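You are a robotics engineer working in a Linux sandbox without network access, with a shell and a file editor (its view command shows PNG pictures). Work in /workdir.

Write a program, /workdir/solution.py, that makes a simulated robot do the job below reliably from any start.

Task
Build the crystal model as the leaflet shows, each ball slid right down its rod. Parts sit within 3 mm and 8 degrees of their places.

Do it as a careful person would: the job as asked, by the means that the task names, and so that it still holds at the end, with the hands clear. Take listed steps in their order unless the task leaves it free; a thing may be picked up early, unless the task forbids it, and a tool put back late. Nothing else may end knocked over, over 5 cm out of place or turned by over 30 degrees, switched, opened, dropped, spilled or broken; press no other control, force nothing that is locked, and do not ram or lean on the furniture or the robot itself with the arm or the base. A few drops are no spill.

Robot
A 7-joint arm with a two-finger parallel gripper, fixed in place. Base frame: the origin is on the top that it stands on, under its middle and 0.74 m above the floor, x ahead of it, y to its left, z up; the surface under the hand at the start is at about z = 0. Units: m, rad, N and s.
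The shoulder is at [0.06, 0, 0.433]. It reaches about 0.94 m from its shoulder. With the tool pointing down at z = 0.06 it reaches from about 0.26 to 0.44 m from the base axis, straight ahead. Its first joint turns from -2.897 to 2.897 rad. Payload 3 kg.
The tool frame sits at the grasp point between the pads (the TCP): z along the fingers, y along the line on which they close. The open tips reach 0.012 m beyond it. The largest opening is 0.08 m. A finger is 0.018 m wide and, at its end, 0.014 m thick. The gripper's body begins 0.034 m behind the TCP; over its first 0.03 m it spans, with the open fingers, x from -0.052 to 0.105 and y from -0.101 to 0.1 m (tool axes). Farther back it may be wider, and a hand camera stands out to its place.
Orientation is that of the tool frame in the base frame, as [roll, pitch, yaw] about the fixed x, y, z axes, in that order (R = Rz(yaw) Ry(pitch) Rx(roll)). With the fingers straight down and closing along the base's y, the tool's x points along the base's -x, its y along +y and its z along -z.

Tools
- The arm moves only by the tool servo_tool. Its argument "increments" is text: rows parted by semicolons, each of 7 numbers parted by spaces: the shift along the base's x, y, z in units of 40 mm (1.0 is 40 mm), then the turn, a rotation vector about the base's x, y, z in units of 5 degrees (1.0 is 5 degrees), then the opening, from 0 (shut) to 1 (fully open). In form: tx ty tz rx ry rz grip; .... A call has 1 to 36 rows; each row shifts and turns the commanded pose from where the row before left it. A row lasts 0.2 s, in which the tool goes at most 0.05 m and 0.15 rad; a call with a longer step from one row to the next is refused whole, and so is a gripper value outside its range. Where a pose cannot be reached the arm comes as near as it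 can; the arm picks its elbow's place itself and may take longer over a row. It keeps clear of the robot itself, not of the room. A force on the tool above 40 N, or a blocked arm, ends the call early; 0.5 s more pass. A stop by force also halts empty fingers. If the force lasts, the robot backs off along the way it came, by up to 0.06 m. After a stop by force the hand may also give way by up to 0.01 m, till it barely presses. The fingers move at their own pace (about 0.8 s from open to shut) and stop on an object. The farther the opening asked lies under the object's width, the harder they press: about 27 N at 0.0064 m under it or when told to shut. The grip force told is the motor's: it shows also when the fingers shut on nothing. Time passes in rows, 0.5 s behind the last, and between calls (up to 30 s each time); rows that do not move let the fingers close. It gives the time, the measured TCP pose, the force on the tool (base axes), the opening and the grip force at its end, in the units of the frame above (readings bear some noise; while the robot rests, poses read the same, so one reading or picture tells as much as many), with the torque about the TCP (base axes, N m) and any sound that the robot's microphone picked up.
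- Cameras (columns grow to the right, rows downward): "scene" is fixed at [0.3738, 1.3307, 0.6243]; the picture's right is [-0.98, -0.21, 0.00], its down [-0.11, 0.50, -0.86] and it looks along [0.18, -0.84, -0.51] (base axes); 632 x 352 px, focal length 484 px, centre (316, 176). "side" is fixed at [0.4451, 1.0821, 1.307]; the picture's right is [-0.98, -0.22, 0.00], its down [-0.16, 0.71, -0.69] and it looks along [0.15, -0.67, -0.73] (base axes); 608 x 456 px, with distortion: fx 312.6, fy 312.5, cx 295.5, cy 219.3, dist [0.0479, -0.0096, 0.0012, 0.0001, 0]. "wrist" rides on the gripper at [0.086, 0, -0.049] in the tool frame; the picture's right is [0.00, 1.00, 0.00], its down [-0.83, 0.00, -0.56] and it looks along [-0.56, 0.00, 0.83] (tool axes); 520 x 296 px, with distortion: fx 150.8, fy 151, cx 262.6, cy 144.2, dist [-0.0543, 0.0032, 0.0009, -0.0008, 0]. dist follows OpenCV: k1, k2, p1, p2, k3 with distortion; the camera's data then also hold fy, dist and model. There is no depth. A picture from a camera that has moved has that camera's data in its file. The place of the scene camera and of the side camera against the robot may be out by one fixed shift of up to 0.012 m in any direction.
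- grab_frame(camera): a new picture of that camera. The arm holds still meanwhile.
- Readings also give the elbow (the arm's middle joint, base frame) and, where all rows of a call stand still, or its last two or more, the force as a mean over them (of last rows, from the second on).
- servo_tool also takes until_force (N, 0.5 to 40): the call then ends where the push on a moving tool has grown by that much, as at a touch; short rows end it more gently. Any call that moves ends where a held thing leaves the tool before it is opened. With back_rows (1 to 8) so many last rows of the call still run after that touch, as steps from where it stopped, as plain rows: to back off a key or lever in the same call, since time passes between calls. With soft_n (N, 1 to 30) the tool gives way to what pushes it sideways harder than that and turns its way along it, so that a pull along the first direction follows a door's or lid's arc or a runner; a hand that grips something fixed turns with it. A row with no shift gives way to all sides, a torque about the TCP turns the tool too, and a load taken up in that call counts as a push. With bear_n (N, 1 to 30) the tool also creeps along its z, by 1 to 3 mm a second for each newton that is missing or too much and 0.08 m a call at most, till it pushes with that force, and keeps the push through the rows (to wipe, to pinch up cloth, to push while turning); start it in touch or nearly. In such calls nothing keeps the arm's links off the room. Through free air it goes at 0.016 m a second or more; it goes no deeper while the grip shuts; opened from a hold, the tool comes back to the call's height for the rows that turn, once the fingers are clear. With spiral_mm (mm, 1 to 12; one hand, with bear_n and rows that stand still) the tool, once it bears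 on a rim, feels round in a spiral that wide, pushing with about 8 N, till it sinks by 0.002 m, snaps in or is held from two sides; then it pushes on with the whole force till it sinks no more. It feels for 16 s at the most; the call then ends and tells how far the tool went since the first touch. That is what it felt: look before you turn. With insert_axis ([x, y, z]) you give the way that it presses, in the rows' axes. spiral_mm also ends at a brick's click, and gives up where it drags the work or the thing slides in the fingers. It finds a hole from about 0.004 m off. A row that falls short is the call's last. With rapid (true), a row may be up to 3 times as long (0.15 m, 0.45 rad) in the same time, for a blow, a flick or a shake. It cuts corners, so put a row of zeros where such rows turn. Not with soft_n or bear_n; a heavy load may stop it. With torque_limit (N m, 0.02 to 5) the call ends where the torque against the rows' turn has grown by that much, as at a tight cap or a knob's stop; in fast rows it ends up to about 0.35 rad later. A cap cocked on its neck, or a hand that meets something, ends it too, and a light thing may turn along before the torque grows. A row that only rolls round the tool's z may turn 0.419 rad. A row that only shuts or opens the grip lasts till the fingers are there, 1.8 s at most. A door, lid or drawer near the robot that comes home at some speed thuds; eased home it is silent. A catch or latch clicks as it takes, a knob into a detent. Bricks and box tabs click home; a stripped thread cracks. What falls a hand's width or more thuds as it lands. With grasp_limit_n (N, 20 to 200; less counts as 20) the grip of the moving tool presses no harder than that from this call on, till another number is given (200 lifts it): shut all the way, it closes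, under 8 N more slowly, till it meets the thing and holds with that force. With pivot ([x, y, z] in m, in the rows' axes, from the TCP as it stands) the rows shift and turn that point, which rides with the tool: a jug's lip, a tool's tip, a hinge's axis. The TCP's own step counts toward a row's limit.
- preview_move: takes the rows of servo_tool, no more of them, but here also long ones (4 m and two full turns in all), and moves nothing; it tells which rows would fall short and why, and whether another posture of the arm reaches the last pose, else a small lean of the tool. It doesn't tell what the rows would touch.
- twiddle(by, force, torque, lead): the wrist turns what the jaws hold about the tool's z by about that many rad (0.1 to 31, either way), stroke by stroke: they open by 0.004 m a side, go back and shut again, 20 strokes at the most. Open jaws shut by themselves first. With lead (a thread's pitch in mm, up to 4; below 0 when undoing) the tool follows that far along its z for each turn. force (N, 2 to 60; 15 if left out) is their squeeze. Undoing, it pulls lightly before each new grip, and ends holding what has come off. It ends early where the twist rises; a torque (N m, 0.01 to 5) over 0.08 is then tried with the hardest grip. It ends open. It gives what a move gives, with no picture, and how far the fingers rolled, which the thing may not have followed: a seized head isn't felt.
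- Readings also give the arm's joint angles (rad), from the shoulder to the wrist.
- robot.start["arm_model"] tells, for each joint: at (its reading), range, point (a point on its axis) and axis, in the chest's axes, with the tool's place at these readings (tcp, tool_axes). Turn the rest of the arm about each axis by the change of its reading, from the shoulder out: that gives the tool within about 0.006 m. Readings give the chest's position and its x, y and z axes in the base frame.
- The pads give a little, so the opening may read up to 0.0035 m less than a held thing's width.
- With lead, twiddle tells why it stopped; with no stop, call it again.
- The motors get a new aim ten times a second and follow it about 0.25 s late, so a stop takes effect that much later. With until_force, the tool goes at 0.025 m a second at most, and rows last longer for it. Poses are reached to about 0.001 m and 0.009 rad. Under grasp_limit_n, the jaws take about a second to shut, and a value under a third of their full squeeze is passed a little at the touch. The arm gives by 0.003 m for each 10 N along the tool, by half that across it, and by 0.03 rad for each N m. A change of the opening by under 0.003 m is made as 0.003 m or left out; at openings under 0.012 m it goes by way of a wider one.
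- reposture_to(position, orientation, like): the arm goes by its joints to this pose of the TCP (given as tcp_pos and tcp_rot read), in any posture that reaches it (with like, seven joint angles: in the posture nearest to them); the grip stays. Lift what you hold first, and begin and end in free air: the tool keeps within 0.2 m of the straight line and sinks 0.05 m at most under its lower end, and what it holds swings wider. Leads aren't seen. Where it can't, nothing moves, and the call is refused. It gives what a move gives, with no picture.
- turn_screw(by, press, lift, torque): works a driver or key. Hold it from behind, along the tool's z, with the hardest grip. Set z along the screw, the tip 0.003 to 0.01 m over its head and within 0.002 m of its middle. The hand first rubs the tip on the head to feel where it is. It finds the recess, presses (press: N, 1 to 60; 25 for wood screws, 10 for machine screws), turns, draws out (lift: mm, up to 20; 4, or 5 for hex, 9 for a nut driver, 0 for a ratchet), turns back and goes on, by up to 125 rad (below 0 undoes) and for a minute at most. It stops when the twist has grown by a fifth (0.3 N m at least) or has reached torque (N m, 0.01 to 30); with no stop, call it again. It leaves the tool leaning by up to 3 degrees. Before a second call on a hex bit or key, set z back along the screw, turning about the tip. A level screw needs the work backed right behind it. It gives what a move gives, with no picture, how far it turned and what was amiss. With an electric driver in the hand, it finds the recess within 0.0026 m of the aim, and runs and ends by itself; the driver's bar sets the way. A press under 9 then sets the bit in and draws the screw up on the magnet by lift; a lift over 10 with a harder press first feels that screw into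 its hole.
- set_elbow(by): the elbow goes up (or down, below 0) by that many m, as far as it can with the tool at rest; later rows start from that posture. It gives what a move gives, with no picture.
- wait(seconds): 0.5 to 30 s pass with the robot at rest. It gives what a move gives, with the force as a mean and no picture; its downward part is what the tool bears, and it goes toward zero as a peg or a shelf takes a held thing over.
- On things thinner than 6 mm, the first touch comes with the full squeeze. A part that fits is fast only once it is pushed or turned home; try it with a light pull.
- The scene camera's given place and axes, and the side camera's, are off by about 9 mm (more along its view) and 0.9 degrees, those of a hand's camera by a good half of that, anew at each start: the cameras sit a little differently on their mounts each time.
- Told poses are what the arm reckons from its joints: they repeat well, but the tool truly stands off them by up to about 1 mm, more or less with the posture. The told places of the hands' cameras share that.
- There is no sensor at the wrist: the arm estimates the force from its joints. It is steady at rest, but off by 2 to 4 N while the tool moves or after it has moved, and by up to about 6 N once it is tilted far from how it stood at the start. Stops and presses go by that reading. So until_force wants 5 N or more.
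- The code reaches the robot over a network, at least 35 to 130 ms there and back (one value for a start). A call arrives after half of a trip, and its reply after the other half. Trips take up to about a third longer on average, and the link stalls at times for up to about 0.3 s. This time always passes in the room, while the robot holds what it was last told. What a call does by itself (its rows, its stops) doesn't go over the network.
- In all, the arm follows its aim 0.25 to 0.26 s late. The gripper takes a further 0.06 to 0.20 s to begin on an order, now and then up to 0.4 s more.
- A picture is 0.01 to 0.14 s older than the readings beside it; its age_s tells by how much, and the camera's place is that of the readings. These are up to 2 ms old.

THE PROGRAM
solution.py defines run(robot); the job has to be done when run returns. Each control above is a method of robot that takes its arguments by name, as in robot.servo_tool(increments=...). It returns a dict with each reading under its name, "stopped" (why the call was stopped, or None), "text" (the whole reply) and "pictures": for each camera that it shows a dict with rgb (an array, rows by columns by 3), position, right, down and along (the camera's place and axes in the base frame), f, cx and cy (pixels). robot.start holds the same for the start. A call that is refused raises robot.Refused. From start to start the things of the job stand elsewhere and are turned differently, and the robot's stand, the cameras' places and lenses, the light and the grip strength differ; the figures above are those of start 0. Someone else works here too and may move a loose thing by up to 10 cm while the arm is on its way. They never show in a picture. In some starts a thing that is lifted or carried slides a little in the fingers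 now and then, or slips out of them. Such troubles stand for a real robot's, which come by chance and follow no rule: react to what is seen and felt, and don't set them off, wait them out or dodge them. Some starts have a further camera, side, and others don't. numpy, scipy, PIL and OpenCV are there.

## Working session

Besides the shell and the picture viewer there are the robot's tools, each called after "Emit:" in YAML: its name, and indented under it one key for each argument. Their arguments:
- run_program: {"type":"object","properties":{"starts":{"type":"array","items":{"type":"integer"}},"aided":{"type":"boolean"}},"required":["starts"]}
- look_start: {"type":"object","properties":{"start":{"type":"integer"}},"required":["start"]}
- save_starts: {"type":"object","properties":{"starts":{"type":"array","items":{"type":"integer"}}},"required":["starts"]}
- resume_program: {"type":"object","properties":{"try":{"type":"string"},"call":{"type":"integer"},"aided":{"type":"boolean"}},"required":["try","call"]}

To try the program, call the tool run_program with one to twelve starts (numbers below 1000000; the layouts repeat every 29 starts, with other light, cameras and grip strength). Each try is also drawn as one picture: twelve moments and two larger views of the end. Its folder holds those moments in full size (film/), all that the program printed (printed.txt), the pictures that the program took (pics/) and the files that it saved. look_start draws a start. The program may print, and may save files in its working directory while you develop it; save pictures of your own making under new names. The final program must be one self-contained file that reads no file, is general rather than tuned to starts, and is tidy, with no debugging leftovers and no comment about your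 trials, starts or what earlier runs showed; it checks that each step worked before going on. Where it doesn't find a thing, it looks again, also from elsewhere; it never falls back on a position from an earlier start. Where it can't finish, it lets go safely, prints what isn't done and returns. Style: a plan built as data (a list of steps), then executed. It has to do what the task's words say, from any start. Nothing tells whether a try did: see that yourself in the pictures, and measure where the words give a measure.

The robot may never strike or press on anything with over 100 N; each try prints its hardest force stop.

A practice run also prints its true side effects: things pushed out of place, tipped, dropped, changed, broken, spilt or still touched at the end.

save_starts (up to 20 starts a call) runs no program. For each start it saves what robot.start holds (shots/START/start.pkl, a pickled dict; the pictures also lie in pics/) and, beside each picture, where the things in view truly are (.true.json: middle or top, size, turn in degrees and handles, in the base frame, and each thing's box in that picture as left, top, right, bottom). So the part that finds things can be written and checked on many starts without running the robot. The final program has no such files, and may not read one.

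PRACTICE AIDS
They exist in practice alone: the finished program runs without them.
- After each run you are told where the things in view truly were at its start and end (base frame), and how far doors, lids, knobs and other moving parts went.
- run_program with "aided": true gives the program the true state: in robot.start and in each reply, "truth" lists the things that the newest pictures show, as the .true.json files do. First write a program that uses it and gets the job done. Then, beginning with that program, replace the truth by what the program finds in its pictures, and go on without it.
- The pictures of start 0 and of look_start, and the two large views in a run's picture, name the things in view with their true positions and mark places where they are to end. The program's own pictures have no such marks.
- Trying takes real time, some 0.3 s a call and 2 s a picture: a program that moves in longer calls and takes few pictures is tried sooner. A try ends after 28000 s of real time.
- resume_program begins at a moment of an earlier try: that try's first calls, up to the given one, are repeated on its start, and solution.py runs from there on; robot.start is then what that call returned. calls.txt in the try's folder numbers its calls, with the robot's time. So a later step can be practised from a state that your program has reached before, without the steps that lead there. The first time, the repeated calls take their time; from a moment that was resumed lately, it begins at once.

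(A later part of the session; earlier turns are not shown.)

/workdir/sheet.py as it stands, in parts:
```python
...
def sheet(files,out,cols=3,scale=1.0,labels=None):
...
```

View /workdir/pics/a.png

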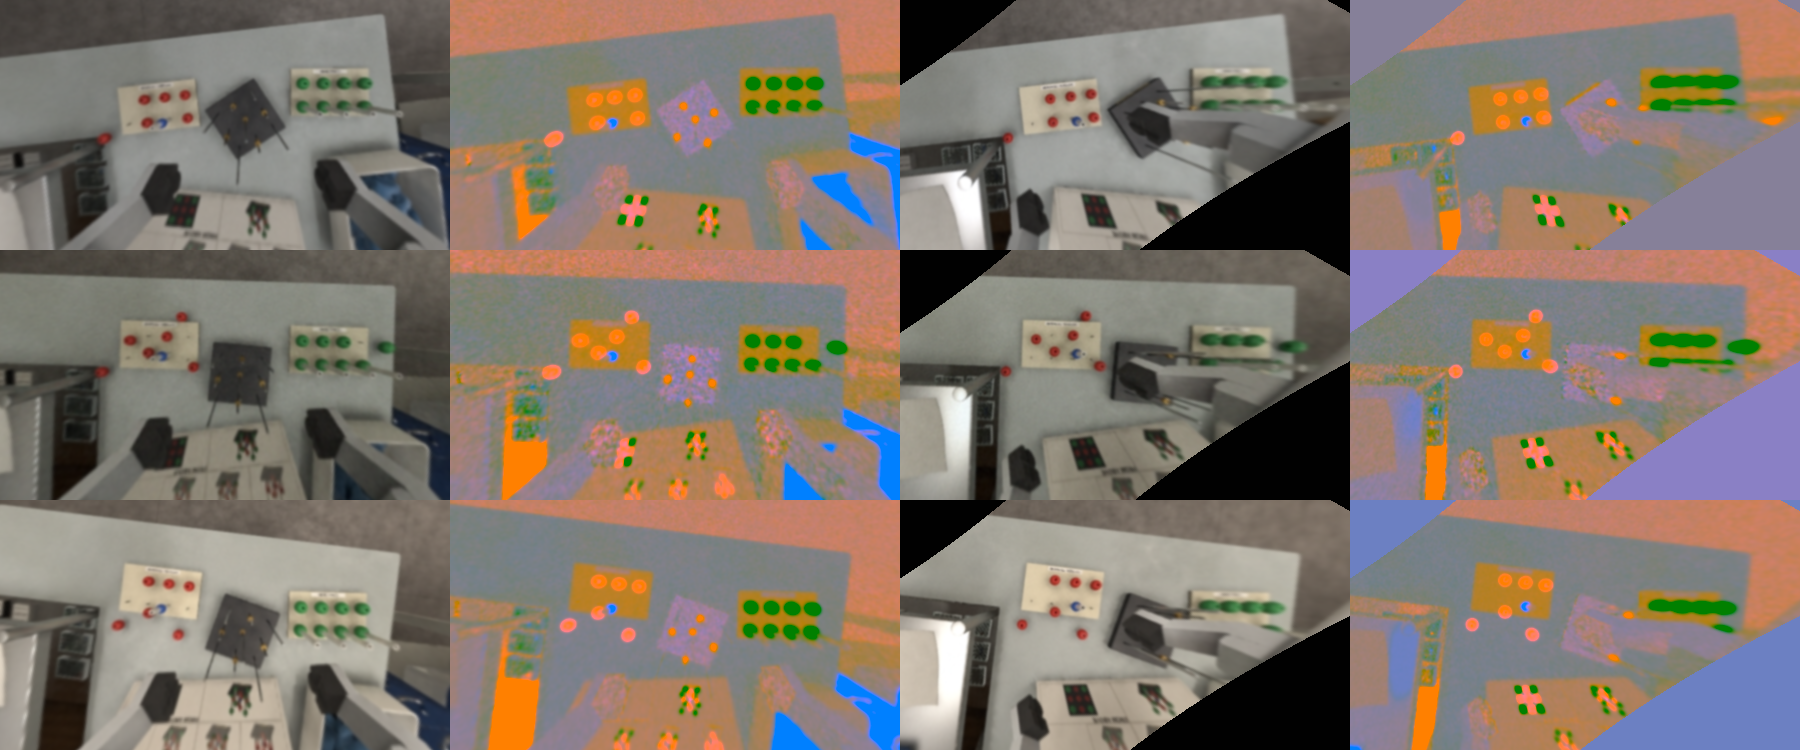

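```bash
cd /workdir; ls -la . src dev runs; cat build.sh; cat src/a_head.py src/b_view.py
```

```text
.:
total 68
drwxr-xr-x  8 agent agent 4096 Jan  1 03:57 .
drwxr-xr-x 22 root  root  4096 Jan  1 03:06 ..
-rwxr-xr-x  1 agent agent  118 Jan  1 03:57 build.sh
drwxr-xr-x  2 agent agent 4096 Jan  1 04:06 dev
-rw-r--r--  1 agent agent 1511 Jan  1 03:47 layouts.py
drwxr-xr-x  2 agent agent 4096 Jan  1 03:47 pics
drwxr-xr-x 11 agent agent 4096 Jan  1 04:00 runs
-rw-r--r--  1 agent agent  593 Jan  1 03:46 sheet.py
drwxr-xr-x 31 agent agent 4096 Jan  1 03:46 shots
-rw-r--r--  1 agent agent 9249 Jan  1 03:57 sol.py
-rw-r--r--  1 agent agent 4508 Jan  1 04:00 solution.py
drwxr-xr-x  2 agent agent 4096 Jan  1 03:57 src
drwxr-xr-x  3 agent agent 4096 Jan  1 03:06 start0

dev:
total 32
drwxr-xr-x 2 agent agent 4096 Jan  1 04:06 .
drwxr-xr-x 8 agent agent 4096 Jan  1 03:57 ..
-rw-r--r-- 1 agent agent 1141 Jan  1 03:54 geo.py
-rw-r--r-- 1 agent agent 2232 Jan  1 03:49 lib0.py
-rw-r--r-- 1 agent agent 2616 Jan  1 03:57 t_ba.py
-rw-r--r-- 1 agent agent 2572 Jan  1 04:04 t_ba2.py
-rw-r--r-- 1 agent agent 1760 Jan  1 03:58 t_base0.py
-rw-r--r-- 1 agent agent  852 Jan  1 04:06 t_map0.py

runs:
total 44
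drwxr-xr-x 11 agent agent 4096 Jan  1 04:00 .
drwxr-xr-x  8 agent agent 4096 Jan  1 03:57 ..
drwxr-xr-x  4 agent agent 4096 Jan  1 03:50 003_start0
drwxr-xr-x  4 agent agent 4096 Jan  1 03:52 004_start0
drwxr-xr-x  4 agent agent 4096 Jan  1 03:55 005_start0
drwxr-xr-x  4 agent agent 4096 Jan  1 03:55 005_start13
drwxr-xr-x  4 agent agent 4096 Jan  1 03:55 005_start2
drwxr-xr-x  4 agent agent 4096 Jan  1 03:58 005_start23
drwxr-xr-x  4 agent agent 4096 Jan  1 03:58 005_start24
drwxr-xr-x  4 agent agent 4096 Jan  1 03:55 005_start9
drwxr-xr-x  4 agent agent 4096 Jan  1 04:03 006_start0

src:
total 24
drwxr-xr-x 2 agent agent 4096 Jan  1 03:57 .
drwxr-xr-x 8 agent agent 4096 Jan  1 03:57 ..
-rw-r--r-- 1 agent agent  909 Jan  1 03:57 a_head.py
-rw-r--r-- 1 agent agent 8340 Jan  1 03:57 b_view.py
#!/bin/bash
cd /workdir; cat src/*.py > sol.py; cp sol.py solution.py; if [ -n "$1" ]; then cat $1 >> solution.py; fi
"""Builds the perovskite crystal model of the leaflet with the wrist camera as the only eye."""
from dataclasses import dataclass, field

import cv2
import numpy as np
from scipy import ndimage
from scipy.optimize import least_squares
from scipy.spatial.transform import Rotation

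UP = np.array([0.0, 0.0, 1.0])
RADIUS = {"red": 0.015, "green": 0.018, "blue": 0.013}
REST_HEIGHT = {"red": 0.019, "green": 0.023, "blue": 0.047}


def unit(v):
    return v / np.linalg.norm(v, axis=-1, keepdims=True)


def across(d):
    """Two unit vectors square to d and to each other."""
    a = unit(np.cross(d, np.where(np.abs(d[..., :1]) < 0.8, [1.0, 0.0, 0.0], [0.0, 1.0, 0.0])))
    return a, np.cross(d, a)


def heading(angle):
    angle = np.asarray(angle, float)
    return np.stack([np.cos(angle), np.sin(angle), np.zeros_like(angle)], -1)


def turn(vector):
    return Rotation.from_rotvec(vector).as_matrix()


# ---------------------------------------------------------------- pictures

class View:
    """A wrist picture. `mount` is the shared correction (shift, turn) of the camera's told place."""

    def __init__(self, picture, mount):
        self.rgb = cv2.GaussianBlur(np.asarray(picture["rgb"], np.float32), (0, 0), 0.5)
        self.told_place = np.asarray(picture["position"], float)
        axes = np.column_stack([picture["right"], picture["down"], picture["along"]])
        self.told_axes = Rotation.from_matrix(axes).as_matrix()
        self.mount = mount
        self.lens = np.array([[picture["f"], 0, picture["cx"]],
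                              [0, picture.get("fy", picture["f"]), picture["cy"]], [0, 0, 1.0]])
        self.dist = np.asarray(picture.get("dist", np.zeros(5)), float)
        self.f = float(picture["f"])
        self.masks = {}

    @property
    def place(self):
        return self.told_place + self.told_axes @ self.mount[:3]

    @property
    def axes(self):
        return self.told_axes @ turn(self.mount[3:])

    def project(self, points):
        """Pixels of points in the base frame; far off the picture for those it can't see."""
        c = (np.asarray(points) - self.place) @ self.axes
        depth = np.maximum(c[..., 2], 1e-6)
        x, y = c[..., 0] / depth, c[..., 1] / depth
        r2 = np.minimum(x * x + y * y, 7.0)
        k1, k2, p1, p2, k3 = self.dist
        gain = 1 + r2 * (k1 + r2 * (k2 + r2 * k3))
        u = x * gain + 2 * p1 * x * y + p2 * (r2 + 2 * x * x)
        v = y * gain + 2 * p2 * x * y + p1 * (r2 + 2 * y * y)
        uv = np.stack([u, v], -1) * np.diag(self.lens)[:2] + self.lens[:2, 2] - 0.5
        return np.where((r2 < 7.0)[..., None], uv, -99.0)

    def rays(self, uv):
        flat = cv2.undistortPointsIter(np.asarray(uv, float).reshape(-1, 1, 2) + 0.5, self.lens, self.dist,
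                                       None, None, (cv2.TERM_CRITERIA_COUNT, 20, 0)).reshape(-1, 2)
        return unit(np.column_stack([flat, np.ones(len(flat))])) @ self.axes.T

    def inside(self, uv, margin=1.0):
        rows, columns = self.rgb.shape[:2]
        return ((uv >= margin) & (uv <= np.array([columns, rows]) - 1 - margin)).all(-1)

    def sample(self, image, uv):
        where = [uv[..., 1].ravel(), uv[..., 0].ravel()]
        if image.ndim == 2:
            return ndimage.map_coordinates(image, where, order=1, mode="nearest").reshape(uv.shape[:-1])
        return np.stack([self.sample(image[..., k], uv) for k in range(image.shape[2])], -1)

    def mask(self, colour):
        if colour not in self.masks:
            self.masks[colour] = is_colour(self.rgb, colour).astype(np.float32)
        return self.masks[colour]


def is_colour(rgb, colour):
    r, g, b = rgb[..., 0], rgb[..., 1], rgb[..., 2]
    if colour == "red":
        return (r > 1.8 * g + 6) & (r > 1.8 * b + 6)
    if colour == "green":
        return (g > 1.35 * r + 5) & (g > 1.2 * b + 4)
    if colour == "blue":
        return (b > 1.7 * r + 6) & (b > 1.3 * g + 4)
    return (r > 1.7 * b + 12) & (g > 1.35 * b + 6) & (r > 1.1 * g) & (r < 1.75 * g)


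@dataclass
class Sighting:
    """The outline of a ball in one view: a cone with its axis in the camera's frame."""
    view: View
    axis: np.ndarray
    angle: float
    support: float

    @property
    def ray(self):
        return self.view.axes @ self.axis

    def at_height(self, z):
        return self.view.place + self.ray * (z - self.view.place[2]) / self.ray[2]

    def by_size(self, radius):
        return self.view.place + self.ray * radius / np.sin(self.angle)


def rim_points(view, ray, angle, colour, reach):
    """Rays on the ball's rim, searched within `reach` pixels of the given cone."""
    a, b = across(ray)
    around = np.linspace(0, 2 * np.pi, 64, endpoint=False)[:, None]
    outward = np.cos(around) * a + np.sin(around) * b
    steps = np.arange(-reach - 2.5, reach + 2.51, 0.25)
    angles = angle + steps / view.f
    rays = np.cos(angles)[None, :, None] * ray + np.sin(angles)[None, :, None] * outward[:, None]
    uv = view.project(view.place + rays)
    profiles = view.sample(view.rgb, uv)
    coloured = is_colour(profiles, colour)
    found = []
    for k in np.flatnonzero(view.inside(uv).all(1)):
        ends = np.flatnonzero(coloured[k, :-1] & ~coloured[k, 1:])
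        ends = ends[(ends >= 7) & (ends < len(steps) - 10)]
        if not len(ends):
            continue
        end = ends[np.argmin(np.abs(steps[ends]))]
        inner, outer = profiles[k, end - 7:end - 3].mean(0), profiles[k, end + 7:end + 11].mean(0)
        step = outer - inner
        if step @ step < 25 ** 2 or not is_colour(inner, colour) or is_colour(outer, colour):
            continue
        share = np.clip((profiles[k, end - 5:end + 9] - inner) @ step / (step @ step), 0, 1)
        edge = angle + (steps[end + 8] + 0.125 - 0.25 * share.sum()) / view.f
        found.append(np.cos(edge) * ray + np.sin(edge) * outward[k])
    return np.array(found)


def fit_cone(rays, angle, pixel):
    """The cone of about that angle on which most of the rays lie."""
    picks = np.random.default_rng(0).integers(len(rays), size=(200, 3))
    picks = rays[picks[(np.diff(np.sort(picks), axis=1) > 1).all(1)]]
    axes = np.cross(picks[:, 1] - picks[:, 0], picks[:, 2] - picks[:, 0])
    axes = unit(axes * np.sign((axes * picks[:, 0]).sum(1))[:, None])
    angles = np.arccos(np.clip((axes * picks[:, 0]).sum(1), -1, 1))
    misses = (np.arccos(np.clip(axes @ rays.T, -1, 1)) - angles[:, None]) / pixel
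    score = np.exp(-(misses / 0.4) ** 2).sum(1) * (np.abs(angles / angle - 1) < 0.25)
    if not len(score) or score.max() < 8:
        return None
    miss = misses[np.argmax(score)]
    for _ in range(4):
        weight = np.exp(-(miss / 0.6) ** 2)
        plane = np.linalg.lstsq(rays * weight[:, None], weight, rcond=None)[0]
        axis, angle = unit(plane), np.arccos(min(1.0, 1 / np.linalg.norm(plane)))
        miss = (np.arccos(np.clip(rays @ axis, -1, 1)) - angle) / pixel
    return axis, angle, (np.abs(miss) < 0.55).sum() / 64


def sight(view, centre, colour, reach=3.0):
    """Measures the ball that is expected at `centre`, or gives None."""
    distance = np.linalg.norm(centre - view.place)
    if distance < 2 * RADIUS[colour] or not view.inside(view.project(centre)):
        return None
    ray, angle = unit(centre - view.place), np.arcsin(RADIUS[colour] / distance)
    for span in (reach, 1.5):
        rim = rim_points(view, ray, angle, colour, span)
        cone = fit_cone(rim, angle, 1 / view.f) if len(rim) >= 16 else None
        if cone is None:
            return None
        ray, angle, support = cone
    return Sighting(view, ray @ view.axes, angle, support) if support > 0.33 else None


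def find_balls(view, colour, height=None):
    """All balls of a colour that lie at about the height of the bench."""
    height, radius = REST_HEIGHT[colour] if height is None else height, RADIUS[colour]
    mask = view.mask(colour)
    rows, columns = np.nonzero(cv2.morphologyEx(mask, cv2.MORPH_CLOSE, np.ones((5, 5))))
    keep = (rows + columns) % 2 == 0
    if not keep.any():
        return []
    rays = view.rays(np.column_stack([columns[keep], rows[keep]]))
    rays = rays[rays[:, 2] < -0.3]
    centres = view.place + rays * ((height - view.place[2]) / rays[:, 2])[:, None]
    a, b = across(rays)
    around = np.linspace(0, 2 * np.pi, 16, endpoint=False)[None, :, None]
    ring = radius * (np.cos(around) * a[:, None] + np.sin(around) * b[:, None])
    cover = [view.sample(mask, view.project(centres[:, None] + size * ring)).mean(1) for size in (0.5, 0.8, 1.35)]
    score = 0.3 * cover[0] + 0.7 * cover[1] - 0.8 * cover[2]
    found = []
    for _ in range(24):
        if not len(score) or score.max() < 0.4:
            break
        best = np.argmax(score)
        distance = np.linalg.norm(centres[best] - view.place)
        score[rays @ rays[best] > np.cos(0.9 * radius / distance)] = 0
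        seen = sight(view, centres[best], colour, reach=max(2.5, 0.3 * view.f * radius / distance))
        if seen is None or any(seen.ray @ other.ray > np.cos(0.6 * seen.angle) for other in found):
            continue
        if abs(seen.angle - np.arcsin(radius / distance)) * view.f < 0.7 + 0.14 * seen.angle * view.f:
            found.append(seen)
    return found
```

```bash
cd /workdir; cat dev/lib0.py; cat dev/geo.py; cat dev/t_ba.py; cat sheet.py layouts.py
```

```text
import numpy as np, cv2, pickle, time
from scipy.spatial.transform import Rotation as Rot
np.set_printoptions(precision=4,suppress=True,linewidth=160)
def pose(r): return np.array(r['tcp_pos']), Rot.from_euler('xyz',r['tcp_rot']).as_matrix()
def ori(az,tilt):
    # camera side points along az; fingers lean towards az by tilt
    a=np.radians(az);t=np.radians(tilt)
    u=np.array([np.cos(a),np.sin(a),0]);w=np.array([0,0,1.])
    z=u*np.sin(t)-w*np.cos(t); x=u*np.cos(t)+w*np.sin(t)
    return np.column_stack([x,np.cross(z,x),z])
class A:
    def __init__(s,robot):
        s.robot=robot;s.r=robot.start;s.g=1.0;s.log=[]
    def rows(s,dp,rv,n):
        return [list(dp/n/0.04)+list(np.degrees(rv)/n/5)+[s.g] for _ in range(n)]
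    def send(s,rows,**k):
        for i in range(0,len(rows),36):
            t=time.time()
            s.r=s.robot.servo_tool(increments=';'.join(' '.join('%.5f'%v for v in r) for r in rows[i:i+36]),**k)
            s.dt=time.time()-t
            if s.r['stopped']: print('STOP',s.r['stopped']);break
        return s.r
    def go(s,p=None,R=None,step=0.035,say=True,**k):
        p0,R0=pose(s.r)
        p=p0 if p is None else np.array(p,float); R=R0 if R is None else R
        rv=Rot.from_matrix(R@R0.T).as_rotvec()
        n=int(max(1,np.ceil(np.linalg.norm(p-p0)/step),np.ceil(np.linalg.norm(rv)/0.12)))
        s.send(s.rows(p-p0,rv,n),**k)
        p1,R1=pose(s.r)
        if say: print('go',p,'err',(p1-p)*1000,np.degrees(Rot.from_matrix(R1@R.T).as_rotvec()),'F',s.r['contact_force'],'q',s.r['joint angles'],'t',s.r['time_s'],'dt %.1f'%s.dt,list(s.r.get('pictures',{})))
    def spin(s,deg):
        n=int(np.ceil(abs(deg)/8))
        s.send(s.rows(np.zeros(3),np.radians([0,0,deg]),n))
    def grip(s,g,n=1,**k):
        s.g=g; s.send(s.rows(np.zeros(3),np.zeros(3),n),**k); print('grip',g,s.r['gripper_width'],s.r['gripper_force'],s.r['contact_force'])
    def shot(s,cam='wrist'):
        r=s.robot.grab_frame(camera=cam); s.log.append(dict(r=r,arm={k:v for k,v in s.r.items() if k!='pictures'})); return r
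    def save(s): pickle.dump(s.log,open('log.pkl','wb'))
def pol(r,az,z,side=0):
    a=np.radians(az); return np.array([0.06+r*np.cos(a)-side*np.sin(a),r*np.sin(a)+side*np.cos(a),z])
import numpy as np,cv2,json,pickle
np.set_printoptions(precision=4,suppress=True,linewidth=160)
def load(f):
    c=json.load(open(f+'.json')); c['rgb']=cv2.imread(f+'.png')[:,:,::-1]; return c
def ray(c,uv):
    K=np.array([[c['f'],0,c['cx']],[0,c.get('fy',c['f']),c['cy']],[0,0,1]])
    n=cv2.undistortPointsIter(np.array(uv,float).reshape(-1,1,2),K,np.array(c.get('dist',[0]*5),float),None,None,(3,50,1e-9)).reshape(-1,2)
    d=n[:,:1]*np.array(c['right'])+n[:,1:]*np.array(c['down'])+np.array(c['along'])
    return d/np.linalg.norm(d,axis=1,keepdims=True)
def proj(c,P):
    d=np.array(P,float)-c['position'];z=d@np.array(c['along']);x=d@np.array(c['right'])/z;y=d@np.array(c['down'])/z
    k1,k2,p1,p2,k3=c.get('dist',[0]*5);r=x*x+y*y;s=1+k1*r+k2*r*r
    return np.stack([c['cx']+c['f']*(x*s+2*p1*x*y+p2*(r+2*x*x)),c['cy']+c.get('fy',c['f'])*(y*s+p1*(r+2*y*y)+2*p2*x*y)],-1)
def tri(obs):
    A=np.zeros((3,3));b=np.zeros(3)
    for c,uv in obs:
        d=ray(c,uv)[0];M=np.eye(3)-np.outer(d,d);A+=M;b+=M@c['position']
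    return np.linalg.solve(A,b)
def onz(c,uv,z):
    d=ray(c,uv)[0];return c['position']+d*(z-c['position'][2])/d[2]
import sys,pickle,time;sys.path.insert(0,'.')
from sol import *
np.set_printoptions(precision=2,suppress=True,linewidth=160)
def truthballs(L):
    out={}
    for l in L:
      for t in l['r']['truth']:
        if t['name'].endswith('ball'):
            c=np.array(t['centre']);col=[k for k in RADIUS if k in t['name']][0]
            if 'long' in t['name']: c[2]-=0.0385
            out[tuple(t['centre'])]=(col,c)
    return list(out.values())
def ba(s,extra=False,verbose=True):
    L=pickle.load(open(f'runs/005_start{s}/log.pkl','rb'))
    mount=np.zeros(6);V=[View(l['r']['pictures']['wrist'],mount) for l in L]
    B=truthballs(L);obs=[];fp=0;t0=time.time()
    for vi,v in enumerate(V):
        for col in RADIUS:
            for g in find_balls(v,col):
                d=[np.linalg.norm(np.cross(c-v.place,g.ray)) if k==col else 9 for k,c in B]
                if min(d)<0.015: obs.append((int(np.argmin(d)),g,vi))
                else: fp+=1; verbose and print('  FP',vi,col,g.at_height(0.02),g.support)
    dt=time.time()-t0
    obs=[o for o in obs if o[1].support>0.6]
    X0=np.concatenate([np.zeros(6),np.zeros(3)]+[c for k,c in B]+[np.zeros(len(V)*6 if extra else 0)])
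    nb=len(B);bi=np.array([o[0] for o in obs]);vi=np.array([o[2] for o in obs])
    TP=np.array([o[1].view.told_place for o in obs]);TA=np.array([o[1].view.told_axes for o in obs]);AX=np.array([o[1].axis for o in obs]);AN=np.array([o[1].angle for o in obs])
    ci=np.array([list(RADIUS).index(B[b][0]) for b in bi]);RR=np.array(list(RADIUS.values()))[ci]
    a,b=across(AX)
    def res(X,full=False):
        C=X[9:9+3*nb].reshape(-1,3)
        d=C[bi]-TP
        if extra:
            E=X[9+3*nb:].reshape(-1,6); d=d-E[vi,:3]; d=d-np.cross(E[vi,3:],d)
        c=(np.einsum('nij,ni->nj',TA,d)-X[:3])@turn(X[3:6]);n=np.linalg.norm(c,axis=1);c/=n[:,None]
        r=np.column_stack([(c*a).sum(1),(c*b).sum(1),np.arcsin(RR/n)-AN])*150.8;r[:,2]+=X[6:9][ci]
        if full: return r
        return np.concatenate([r.ravel()/0.15]+([(E/[4e-4,4e-4,4e-4,1e-3,1e-3,1e-3]).ravel()] if extra else [])+[(X[9:9+3*nb]-X0[9:9+3*nb])/0.05])
    S=least_squares(res,X0,loss='soft_l1',x_scale='jac');X=S.x;r=res(X,True)
    C=X[9:9+3*nb].reshape(-1,3);e=(C-np.array([c for k,c in B]))*1000
    mount[:]=X[:6]
    if verbose:
        print(s,'n',len(obs),'fp',fp,'t %.1f'%dt,'mount mm',X[:3]*1000,'deg',np.degrees(X[3:6]),'bias',X[6:9],'rms',r.std(0),'err mean',e.mean(0),'sd',e.std(0))
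        if extra: print('   E sd',X[9+3*nb:].reshape(-1,6).std(0)*1000)
    return L,V,C,B
if __name__=='__main__':
  for s in (0,2,13,24,9,23): ba(s); ba(s,True)
import cv2,numpy as np,sys,os
def sheet(files,out,cols=3,scale=1.0,labels=None):
    ims=[cv2.imread(f) if isinstance(f,str) else f for f in files]
    ims=[cv2.resize(i,None,fx=scale,fy=scale,interpolation=cv2.INTER_CUBIC) for i in ims]
    h=max(i.shape[0] for i in ims); w=max(i.shape[1] for i in ims)
    rows=(len(ims)+cols-1)//cols
    S=np.zeros((rows*h,cols*w,3),np.uint8)
    for k,i in enumerate(ims):
        y,x=(k//cols)*h,(k%cols)*w
        S[y:y+i.shape[0],x:x+i.shape[1]]=i
        if labels: cv2.putText(S,str(labels[k]),(x+4,y+18),0,0.6,(0,255,255),2)
    cv2.imwrite(out,S)
import json,pickle,os,glob,numpy as np,cv2
ids=sorted(int(d) for d in os.listdir('shots'))
def things(i):
    out={}
    for f in glob.glob(f'shots/{i}/pics/*.true.json'):
        for x in json.load(open(f))['things']:
            out[(x['name'],tuple(x['centre']))]=x
    return list(out.values())
if __name__=='__main__':
  from sheet import sheet
  ims=[]
  for i in ids:
    T=things(i)
    im=np.full((360,300,3),255,np.uint8)
    P=lambda x,y:(int(20+x*270),int(210-y*240))
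    P=lambda x,y:(int(30+x*240),int(200-y*240))
    cv2.circle(im,P(0.06,0),5,(0,0,0),-1)
    cv2.circle(im,P(0.06,0),int(0.8*240),(200,200,200),1)
    s=pickle.load(open(f'shots/{i}/start.pkl','rb'))
    cv2.drawMarker(im,P(*s['tcp_pos'][:2]),(0,0,0),cv2.MARKER_CROSS,8)
    for x in T:
        n=x['name'];c=x['centre']
        if 'base' in n:
            b=cv2.boxPoints(((c[0],c[1]),(0.17,0.17),x['yaw']))
            cv2.polylines(im,[np.array([P(*p) for p in b])],True,(0,0,0))
        elif 'ball' in n:
            col=(0,0,255) if 'red' in n else (255,0,0) if 'blue' in n else (0,200,0) if 'plain' in n else (0,100,0)
            cv2.circle(im,P(*c[:2]),4,col,-1)
        else: print(i,x)
    R=[np.hypot(x['centre'][0]-0.06,x['centre'][1]) for x in T if 'ball' in x['name']]
    print(i,len(T),'rmax %.3f rmin %.3f'%(max(R),min(R)),[(x['name'],x['centre'],x['tilt'],x['size']) for x in T if 'ball' in x['name'] and (x['foot_top_z'][0]<0.005 or x['tilt'])])
    ims.append(im)
  sheet(ims,'pics/lay.png',cols=6,labels=ids)
```

View /workdir/start0/pics/000_scene.png

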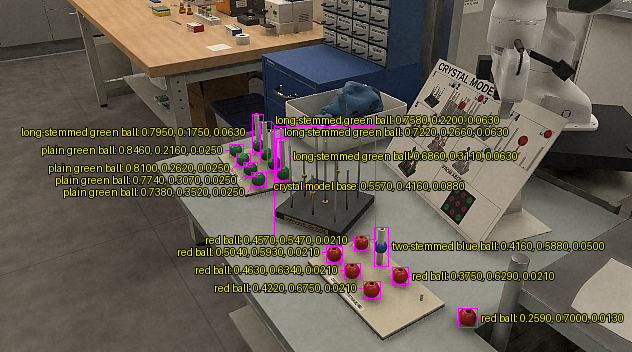

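```bash
cd /workdir; python -c "
from sheet import sheet
import glob
f=sorted(glob.glob('runs/005_start0/pics/*wrist.png')); print(f)
sheet(f[:12],'pics/a.png',cols=3,scale=1.2,labels=list(range(12)))
"; cat solution.py | head -80; python layouts.py | cut -c1-420
```

```text
['runs/005_start0/pics/000_wrist.png', 'runs/005_start0/pics/002_wrist.png', 'runs/005_start0/pics/004_wrist.png', 'runs/005_start0/pics/008_wrist.png', 'runs/005_start0/pics/010_wrist.png', 'runs/005_start0/pics/013_wrist.png', 'runs/005_start0/pics/015_wrist.png', 'runs/005_start0/pics/018_wrist.png', 'runs/005_start0/pics/020_wrist.png', 'runs/005_start0/pics/023_wrist.png', 'runs/005_start0/pics/025_wrist.png', 'runs/005_start0/pics/029_wrist.png']
import numpy as np, cv2, pickle, time
from scipy.spatial.transform import Rotation as Rot
np.set_printoptions(precision=4,suppress=True,linewidth=160)
def pose(r): return np.array(r['tcp_pos']), Rot.from_euler('xyz',r['tcp_rot']).as_matrix()
def ori(az,tilt):
    # camera side points along az; fingers lean towards az by tilt
    a=np.radians(az);t=np.radians(tilt)
    u=np.array([np.cos(a),np.sin(a),0]);w=np.array([0,0,1.])
    z=u*np.sin(t)-w*np.cos(t); x=u*np.cos(t)+w*np.sin(t)
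    return np.column_stack([x,np.cross(z,x),z])
class A:
    def __init__(s,robot):
        s.robot=robot;s.r=robot.start;s.g=1.0;s.log=[]
    def rows(s,dp,rv,n):
        return [list(dp/n/0.04)+list(np.degrees(rv)/n/5)+[s.g] for _ in range(n)]
    def send(s,rows,**k):
        for i in range(0,len(rows),36):
            t=time.time()
            s.r=s.robot.servo_tool(increments=';'.join(' '.join('%.5f'%v for v in r) for r in rows[i:i+36]),**k)
            s.dt=time.time()-t
            if s.r['stopped']: print('STOP',s.r['stopped']);break
        return s.r
    def go(s,p=None,R=None,step=0.035,say=True,**k):
        p0,R0=pose(s.r)
        p=p0 if p is None else np.array(p,float); R=R0 if R is None else R
        rv=Rot.from_matrix(R@R0.T).as_rotvec()
        n=int(max(1,np.ceil(np.linalg.norm(p-p0)/step),np.ceil(np.linalg.norm(rv)/0.12)))
        s.send(s.rows(p-p0,rv,n),**k)
        p1,R1=pose(s.r)
        if say: print('go',p,'err',(p1-p)*1000,np.degrees(Rot.from_matrix(R1@R.T).as_rotvec()),'F',s.r['contact_force'],'q',s.r['joint angles'],'t',s.r['time_s'],'dt %.1f'%s.dt,list(s.r.get('pictures',{})))
    def spin(s,deg):
        n=int(np.ceil(abs(deg)/8))
        s.send(s.rows(np.zeros(3),np.radians([0,0,deg]),n))
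    def grip(s,g,n=1,**k):
        s.g=g; s.send(s.rows(np.zeros(3),np.zeros(3),n),**k); print('grip',g,s.r['gripper_width'],s.r['gripper_force'],s.r['contact_force'])
    def shot(s,cam='wrist'):
        r=s.robot.grab_frame(camera=cam); s.log.append(dict(r=r,arm={k:v for k,v in s.r.items() if k!='pictures'})); return r
    def save(s): pickle.dump(s.log,open('log.pkl','wb'))
def pol(r,az,z,side=0):
    a=np.radians(az); return np.array([0.06+r*np.cos(a)-side*np.sin(a),r*np.sin(a)+side*np.cos(a),z])
def run(robot):
    a=A(robot)
    p,R=pose(a.r)
    go=lambda *x,**k:a.go(*x,say=False,**k)
    def st(tag,P,R=None):
        p,Q=pose(a.r); print(tag,((p-P)*1000).round(1),'' if R is None else np.degrees(Rot.from_matrix(Q@R.T).as_rotvec()).round(2),'F',a.r['contact_force'],'w',a.r['gripper_width'],a.r['stopped'] or '')
    def wait(): a.r=robot.wait(seconds=0.5)
    def fine(P,R,n=2,say=False,**k):
        for i in range(n):
            go(P,R,**k); wait()
            if say: st('fine',P,R)
    def tru(near):
        r=a.shot(); T=[t for t in r['truth'] if 'red' in t['name'] or 'base' in t['name']]
        t=min(T,key=lambda t:np.linalg.norm(np.array(t['centre'][:2])-near[:2])+(9 if 'base' in t['name'] else 0)); print('   truth',t['centre'],t['tilt'],t['yaw'],[(b['centre'],b['yaw']) for b in T if 'base' in b['name']])
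    go([p[0],p[1],0.42]); go(pol(0.55,45,0.42),ori(225,0)); a.spin(170)
    P=pol(0.7,50,0.3);R=ori(-30,20);go(P,R);st('go',P,R)
    for i in range(3): wait();st('wait',P,R)
    print(a.r['joint angles'],a.r['elbow']); a.r=robot.set_elbow(by=0.2); print(a.r['joint angles'],a.r['elbow'],a.r['time_s'],a.r['stopped']);st('elbow',P,R)
    fine(P,R,3,True);print(a.r['joint angles'])
    for i in range(4):
        a.send(a.rows(np.array([0.0003,0,0]),np.zeros(3),1));st('nudge',P,R)
    a.g=0.55
    B=np.array([0.422,0.675,0.0215])+[0.0022,-0.0008,0]
    R=ori(70,15)
    fine(B+[0,0,0.22],R,1);fine(B+[0,0,0.03],R,2,True);a.shot();fine(B+[0,0,0.001],R,1,True,until_force=8);a.shot()
    a.grip(0.0);st('grip',B);tru(B)
    fine(B+[0,0,0.03],R,1,step=0.01);st('lift',B);tru(B)
    fine(B+[0,0,0.22],R,1)
    C=np.array([0.557,0.416,0.176])+[0.0022,-0.0008,0];R=ori(30,15)
    fine(C+[0,0,0.05],R,1);tru(C);fine(C+[0,0,0.02],R,2,True);tru(C)
    for off in ([0,0],[0.002,0],[0.004,0],[0.006,0],[-0.002,0],[-0.004,0],[-0.006,0],[0,0.003],[0,-0.003],[0,0]):
        D=C+[off[0],off[1],0]
        fine(D+[0,0,0.02],R,2);st('hover %s'%off,C)
        go(D+[0,0,-0.002],R,step=0.004,until_force=6);st('   in',C);tru(C)
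        go(pose(a.r)[0]*[1,1,0]+[0,0,0.196],R,step=0.01)
    go(C+[0,0,-0.004],R,step=0.004,until_force=6)
    a.grip(0.55);print(a.r['text'][-300:]);tru(C);wait();print(a.r['text'][-100:]);tru(C)
    go(C+[0,0,0.08],R)
    a.save()
0 16 rmax 0.815 rmin 0.676 [('red ball', [0.259, 0.7, 0.013], 0, [0.03, 0.029, 0.027])]
1 16 rmax 0.785 rmin 0.637 [('red ball', [0.591, 0.351, 0.013], 0, [0.03, 0.029, 0.027])]
2 16 rmax 0.810 rmin 0.633 [('red ball', [0.632, 0.28, 0.013], 180, [0.03, 0.029, 0.027]), ('red ball', [0.639, 0.456, 0.013], 0, [0.03, 0.029, 0.027])]
3 16 rmax 0.801 rmin 0.684 [('red ball', [0.218, 0.666, 0.013], 0, [0.03, 0.029, 0.027])]
4 16 rmax 0.788 rmin 0.680 [('red ball', [0.695, 0.45, 0.013], 0, [0.03, 0.029, 0.027])]
5 16 rmax 0.806 rmin 0.654 [('red ball', [0.627, 0.414, 0.013], 0, [0.03, 0.029, 0.027]), ('red ball', [0.846, 0.18, 0.013], 180, [0.03, 0.029, 0.027])]
6 16 rmax 0.806 rmin 0.628 [('red ball', [0.597, 0.326, 0.013], 0, [0.03, 0.029, 0.027])]
8 16 rmax 0.819 rmin 0.664 [('red ball', [0.713, 0.494, 0.013], 0, [0.03, 0.029, 0.027])]
9 16 rmax 0.829 rmin 0.671 [('plain green ball', [0.568, -0.536, 0.017], 0, [0.036, 0.034, 0.033]), ('red ball', [0.852, -0.102, 0.013], 0, [0.03, 0.029, 0.027])]
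10 16 rmax 0.781 rmin 0.650 [('red ball', [0.602, 0.359, 0.013], 0, [0.03, 0.029, 0.027]), ('red ball', [0.636, 0.433, 0.013], 0, [0.03, 0.029, 0.027])]
11 16 rmax 0.780 rmin 0.647 [('red ball', [0.66, 0.414, 0.013], 180, [0.03, 0.029, 0.027]), ('red ball', [0.807, 0.103, 0.014], 80, [0.03, 0.029, 0.027])]
12 16 rmax 0.818 rmin 0.657 [('red ball', [0.743, 0.45, 0.013], 0, [0.03, 0.029, 0.027])]
13 16 rmax 0.824 rmin 0.675 [('plain green ball', [0.829, 0.252, 0.017], 101, [0.036, 0.034, 0.033]), ('red ball', [0.183, 0.761, 0.013], 0, [0.03, 0.029, 0.027]), ('red ball', [0.46, 0.72, 0.013], 0, [0.03, 0.029, 0.027])]
14 {'name': 'crystal model leaflet', 'centre': [0.258, 0.333, 0.133], 'size': [0.42, 0.193, 0.265], 'yaw': 126.0, 'tilt': 0, 'foot_top_z': [0.0, 0.265], 'box': [333, 181, 396, 267]}
14 16 rmax 0.800 rmin 0.675 [('red ball', [0.169, 0.734, 0.013], 0, [0.03, 0.029, 0.027]), ('red ball', [0.199, 0.788, 0.013], 180, [0.03, 0.029, 0.027])]
15 16 rmax 0.841 rmin 0.610 [('plain green ball', [0.699, 0.381, 0.017], 0, [0.036, 0.034, 0.033]), ('red ball', [0.255, 0.578, 0.013], 0, [0.03, 0.029, 0.027])]
16 16 rmax 0.843 rmin 0.635 [('plain green ball', [0.701, 0.029, 0.017], 0, [0.036, 0.034, 0.033]), ('red ball', [0.643, 0.496, 0.013], 0, [0.03, 0.029, 0.027])]
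17 16 rmax 0.801 rmin 0.676 [('red ball', [0.218, 0.756, 0.013], 0, [0.03, 0.029, 0.027])]
18 16 rmax 0.788 rmin 0.659 [('red ball', [0.59, 0.391, 0.013], 0, [0.03, 0.029, 0.027])]
19 16 rmax 0.841 rmin 0.653 [('red ball', [0.273, 0.617, 0.013], 180, [0.03, 0.029, 0.027])]
20 16 rmax 0.789 rmin 0.650 [('red ball', [0.725, 0.411, 0.013], 0, [0.03, 0.029, 0.027]), ('red ball', [0.762, 0.123, 0.014], 65, [0.03, 0.029, 0.027])]
21 16 rmax 0.788 rmin 0.648 [('red ball', [0.653, 0.39, 0.013], 0, [0.03, 0.029, 0.027])]
22 16 rmax 0.797 rmin 0.671 []
23 16 rmax 0.831 rmin 0.637 [('long-stemmed green ball', [0.722, -0.231, 0.055], 0, [0.036, 0.034, 0.11]), ('red ball', [0.643, 0.515, 0.014], 80, [0.03, 0.029, 0.027])]
24 16 rmax 0.817 rmin 0.646 [('red ball', [0.652, 0.519, 0.014], 100, [0.03, 0.029, 0.027])]
25 16 rmax 0.822 rmin 0.694 [('red ball', [0.699, 0.363, 0.014], 80, [0.03, 0.029, 0.027])]
26 16 rmax 0.810 rmin 0.655 [('red ball', [0.612, 0.401, 0.013], 0, [0.03, 0.029, 0.027])]
27 {'name': 'blue lab t-shirt', 'centre': [0.503, 0.024, 0.048], 'corners': [[0.652, 0.084, 0.011], [0.514, 0.156, 0.006], [0.404, 0.016, 0.065], [0.516, -0.09, 0.007]], 'top_z': 0.148, 'own_corners': [[0.575, -0.036, 0.008], [0.482, 0.018, 0.006], [0.651, 0.059, 0.016], [0.509, -0.067, 0.005]], 'lies_open': 0.12, 'neck': [0.447, 0.126, 0.008], 'box': [303, 188, 339, 217]}
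27 {'name': 'laundry basket', 'centre': [0.513, 0.046, 0.045], 'size': [0.3, 0.23, 0.09], 'yaw': 45.0, 'tilt': 0, 'foot_top_z': [0.0, 0.09], 'box': [298, 186, 349, 226]}
27 {'name': 'crystal model leaflet', 'centre': [0.233, 0.349, 0.133], 'size': [0.42, 0.193, 0.265], 'yaw': 137.0, 'tilt': 0, 'foot_top_z': [0.0, 0.265], 'box': [320, 206, 386, 297]}
27 15 rmax 0.798 rmin 0.656 [('green ball board', [0.69, 0.339, 0.017], 0, [0.23, 0.14, 0.034])]
28 16 rmax 0.810 rmin 0.636 [('red ball', [0.583, 0.413, 0.013], 0, [0.03, 0.029, 0.027])]
36 16 rmax 0.801 rmin 0.643 [('red ball', [0.201, 0.627, 0.013], 0, [0.03, 0.029, 0.027])]
```

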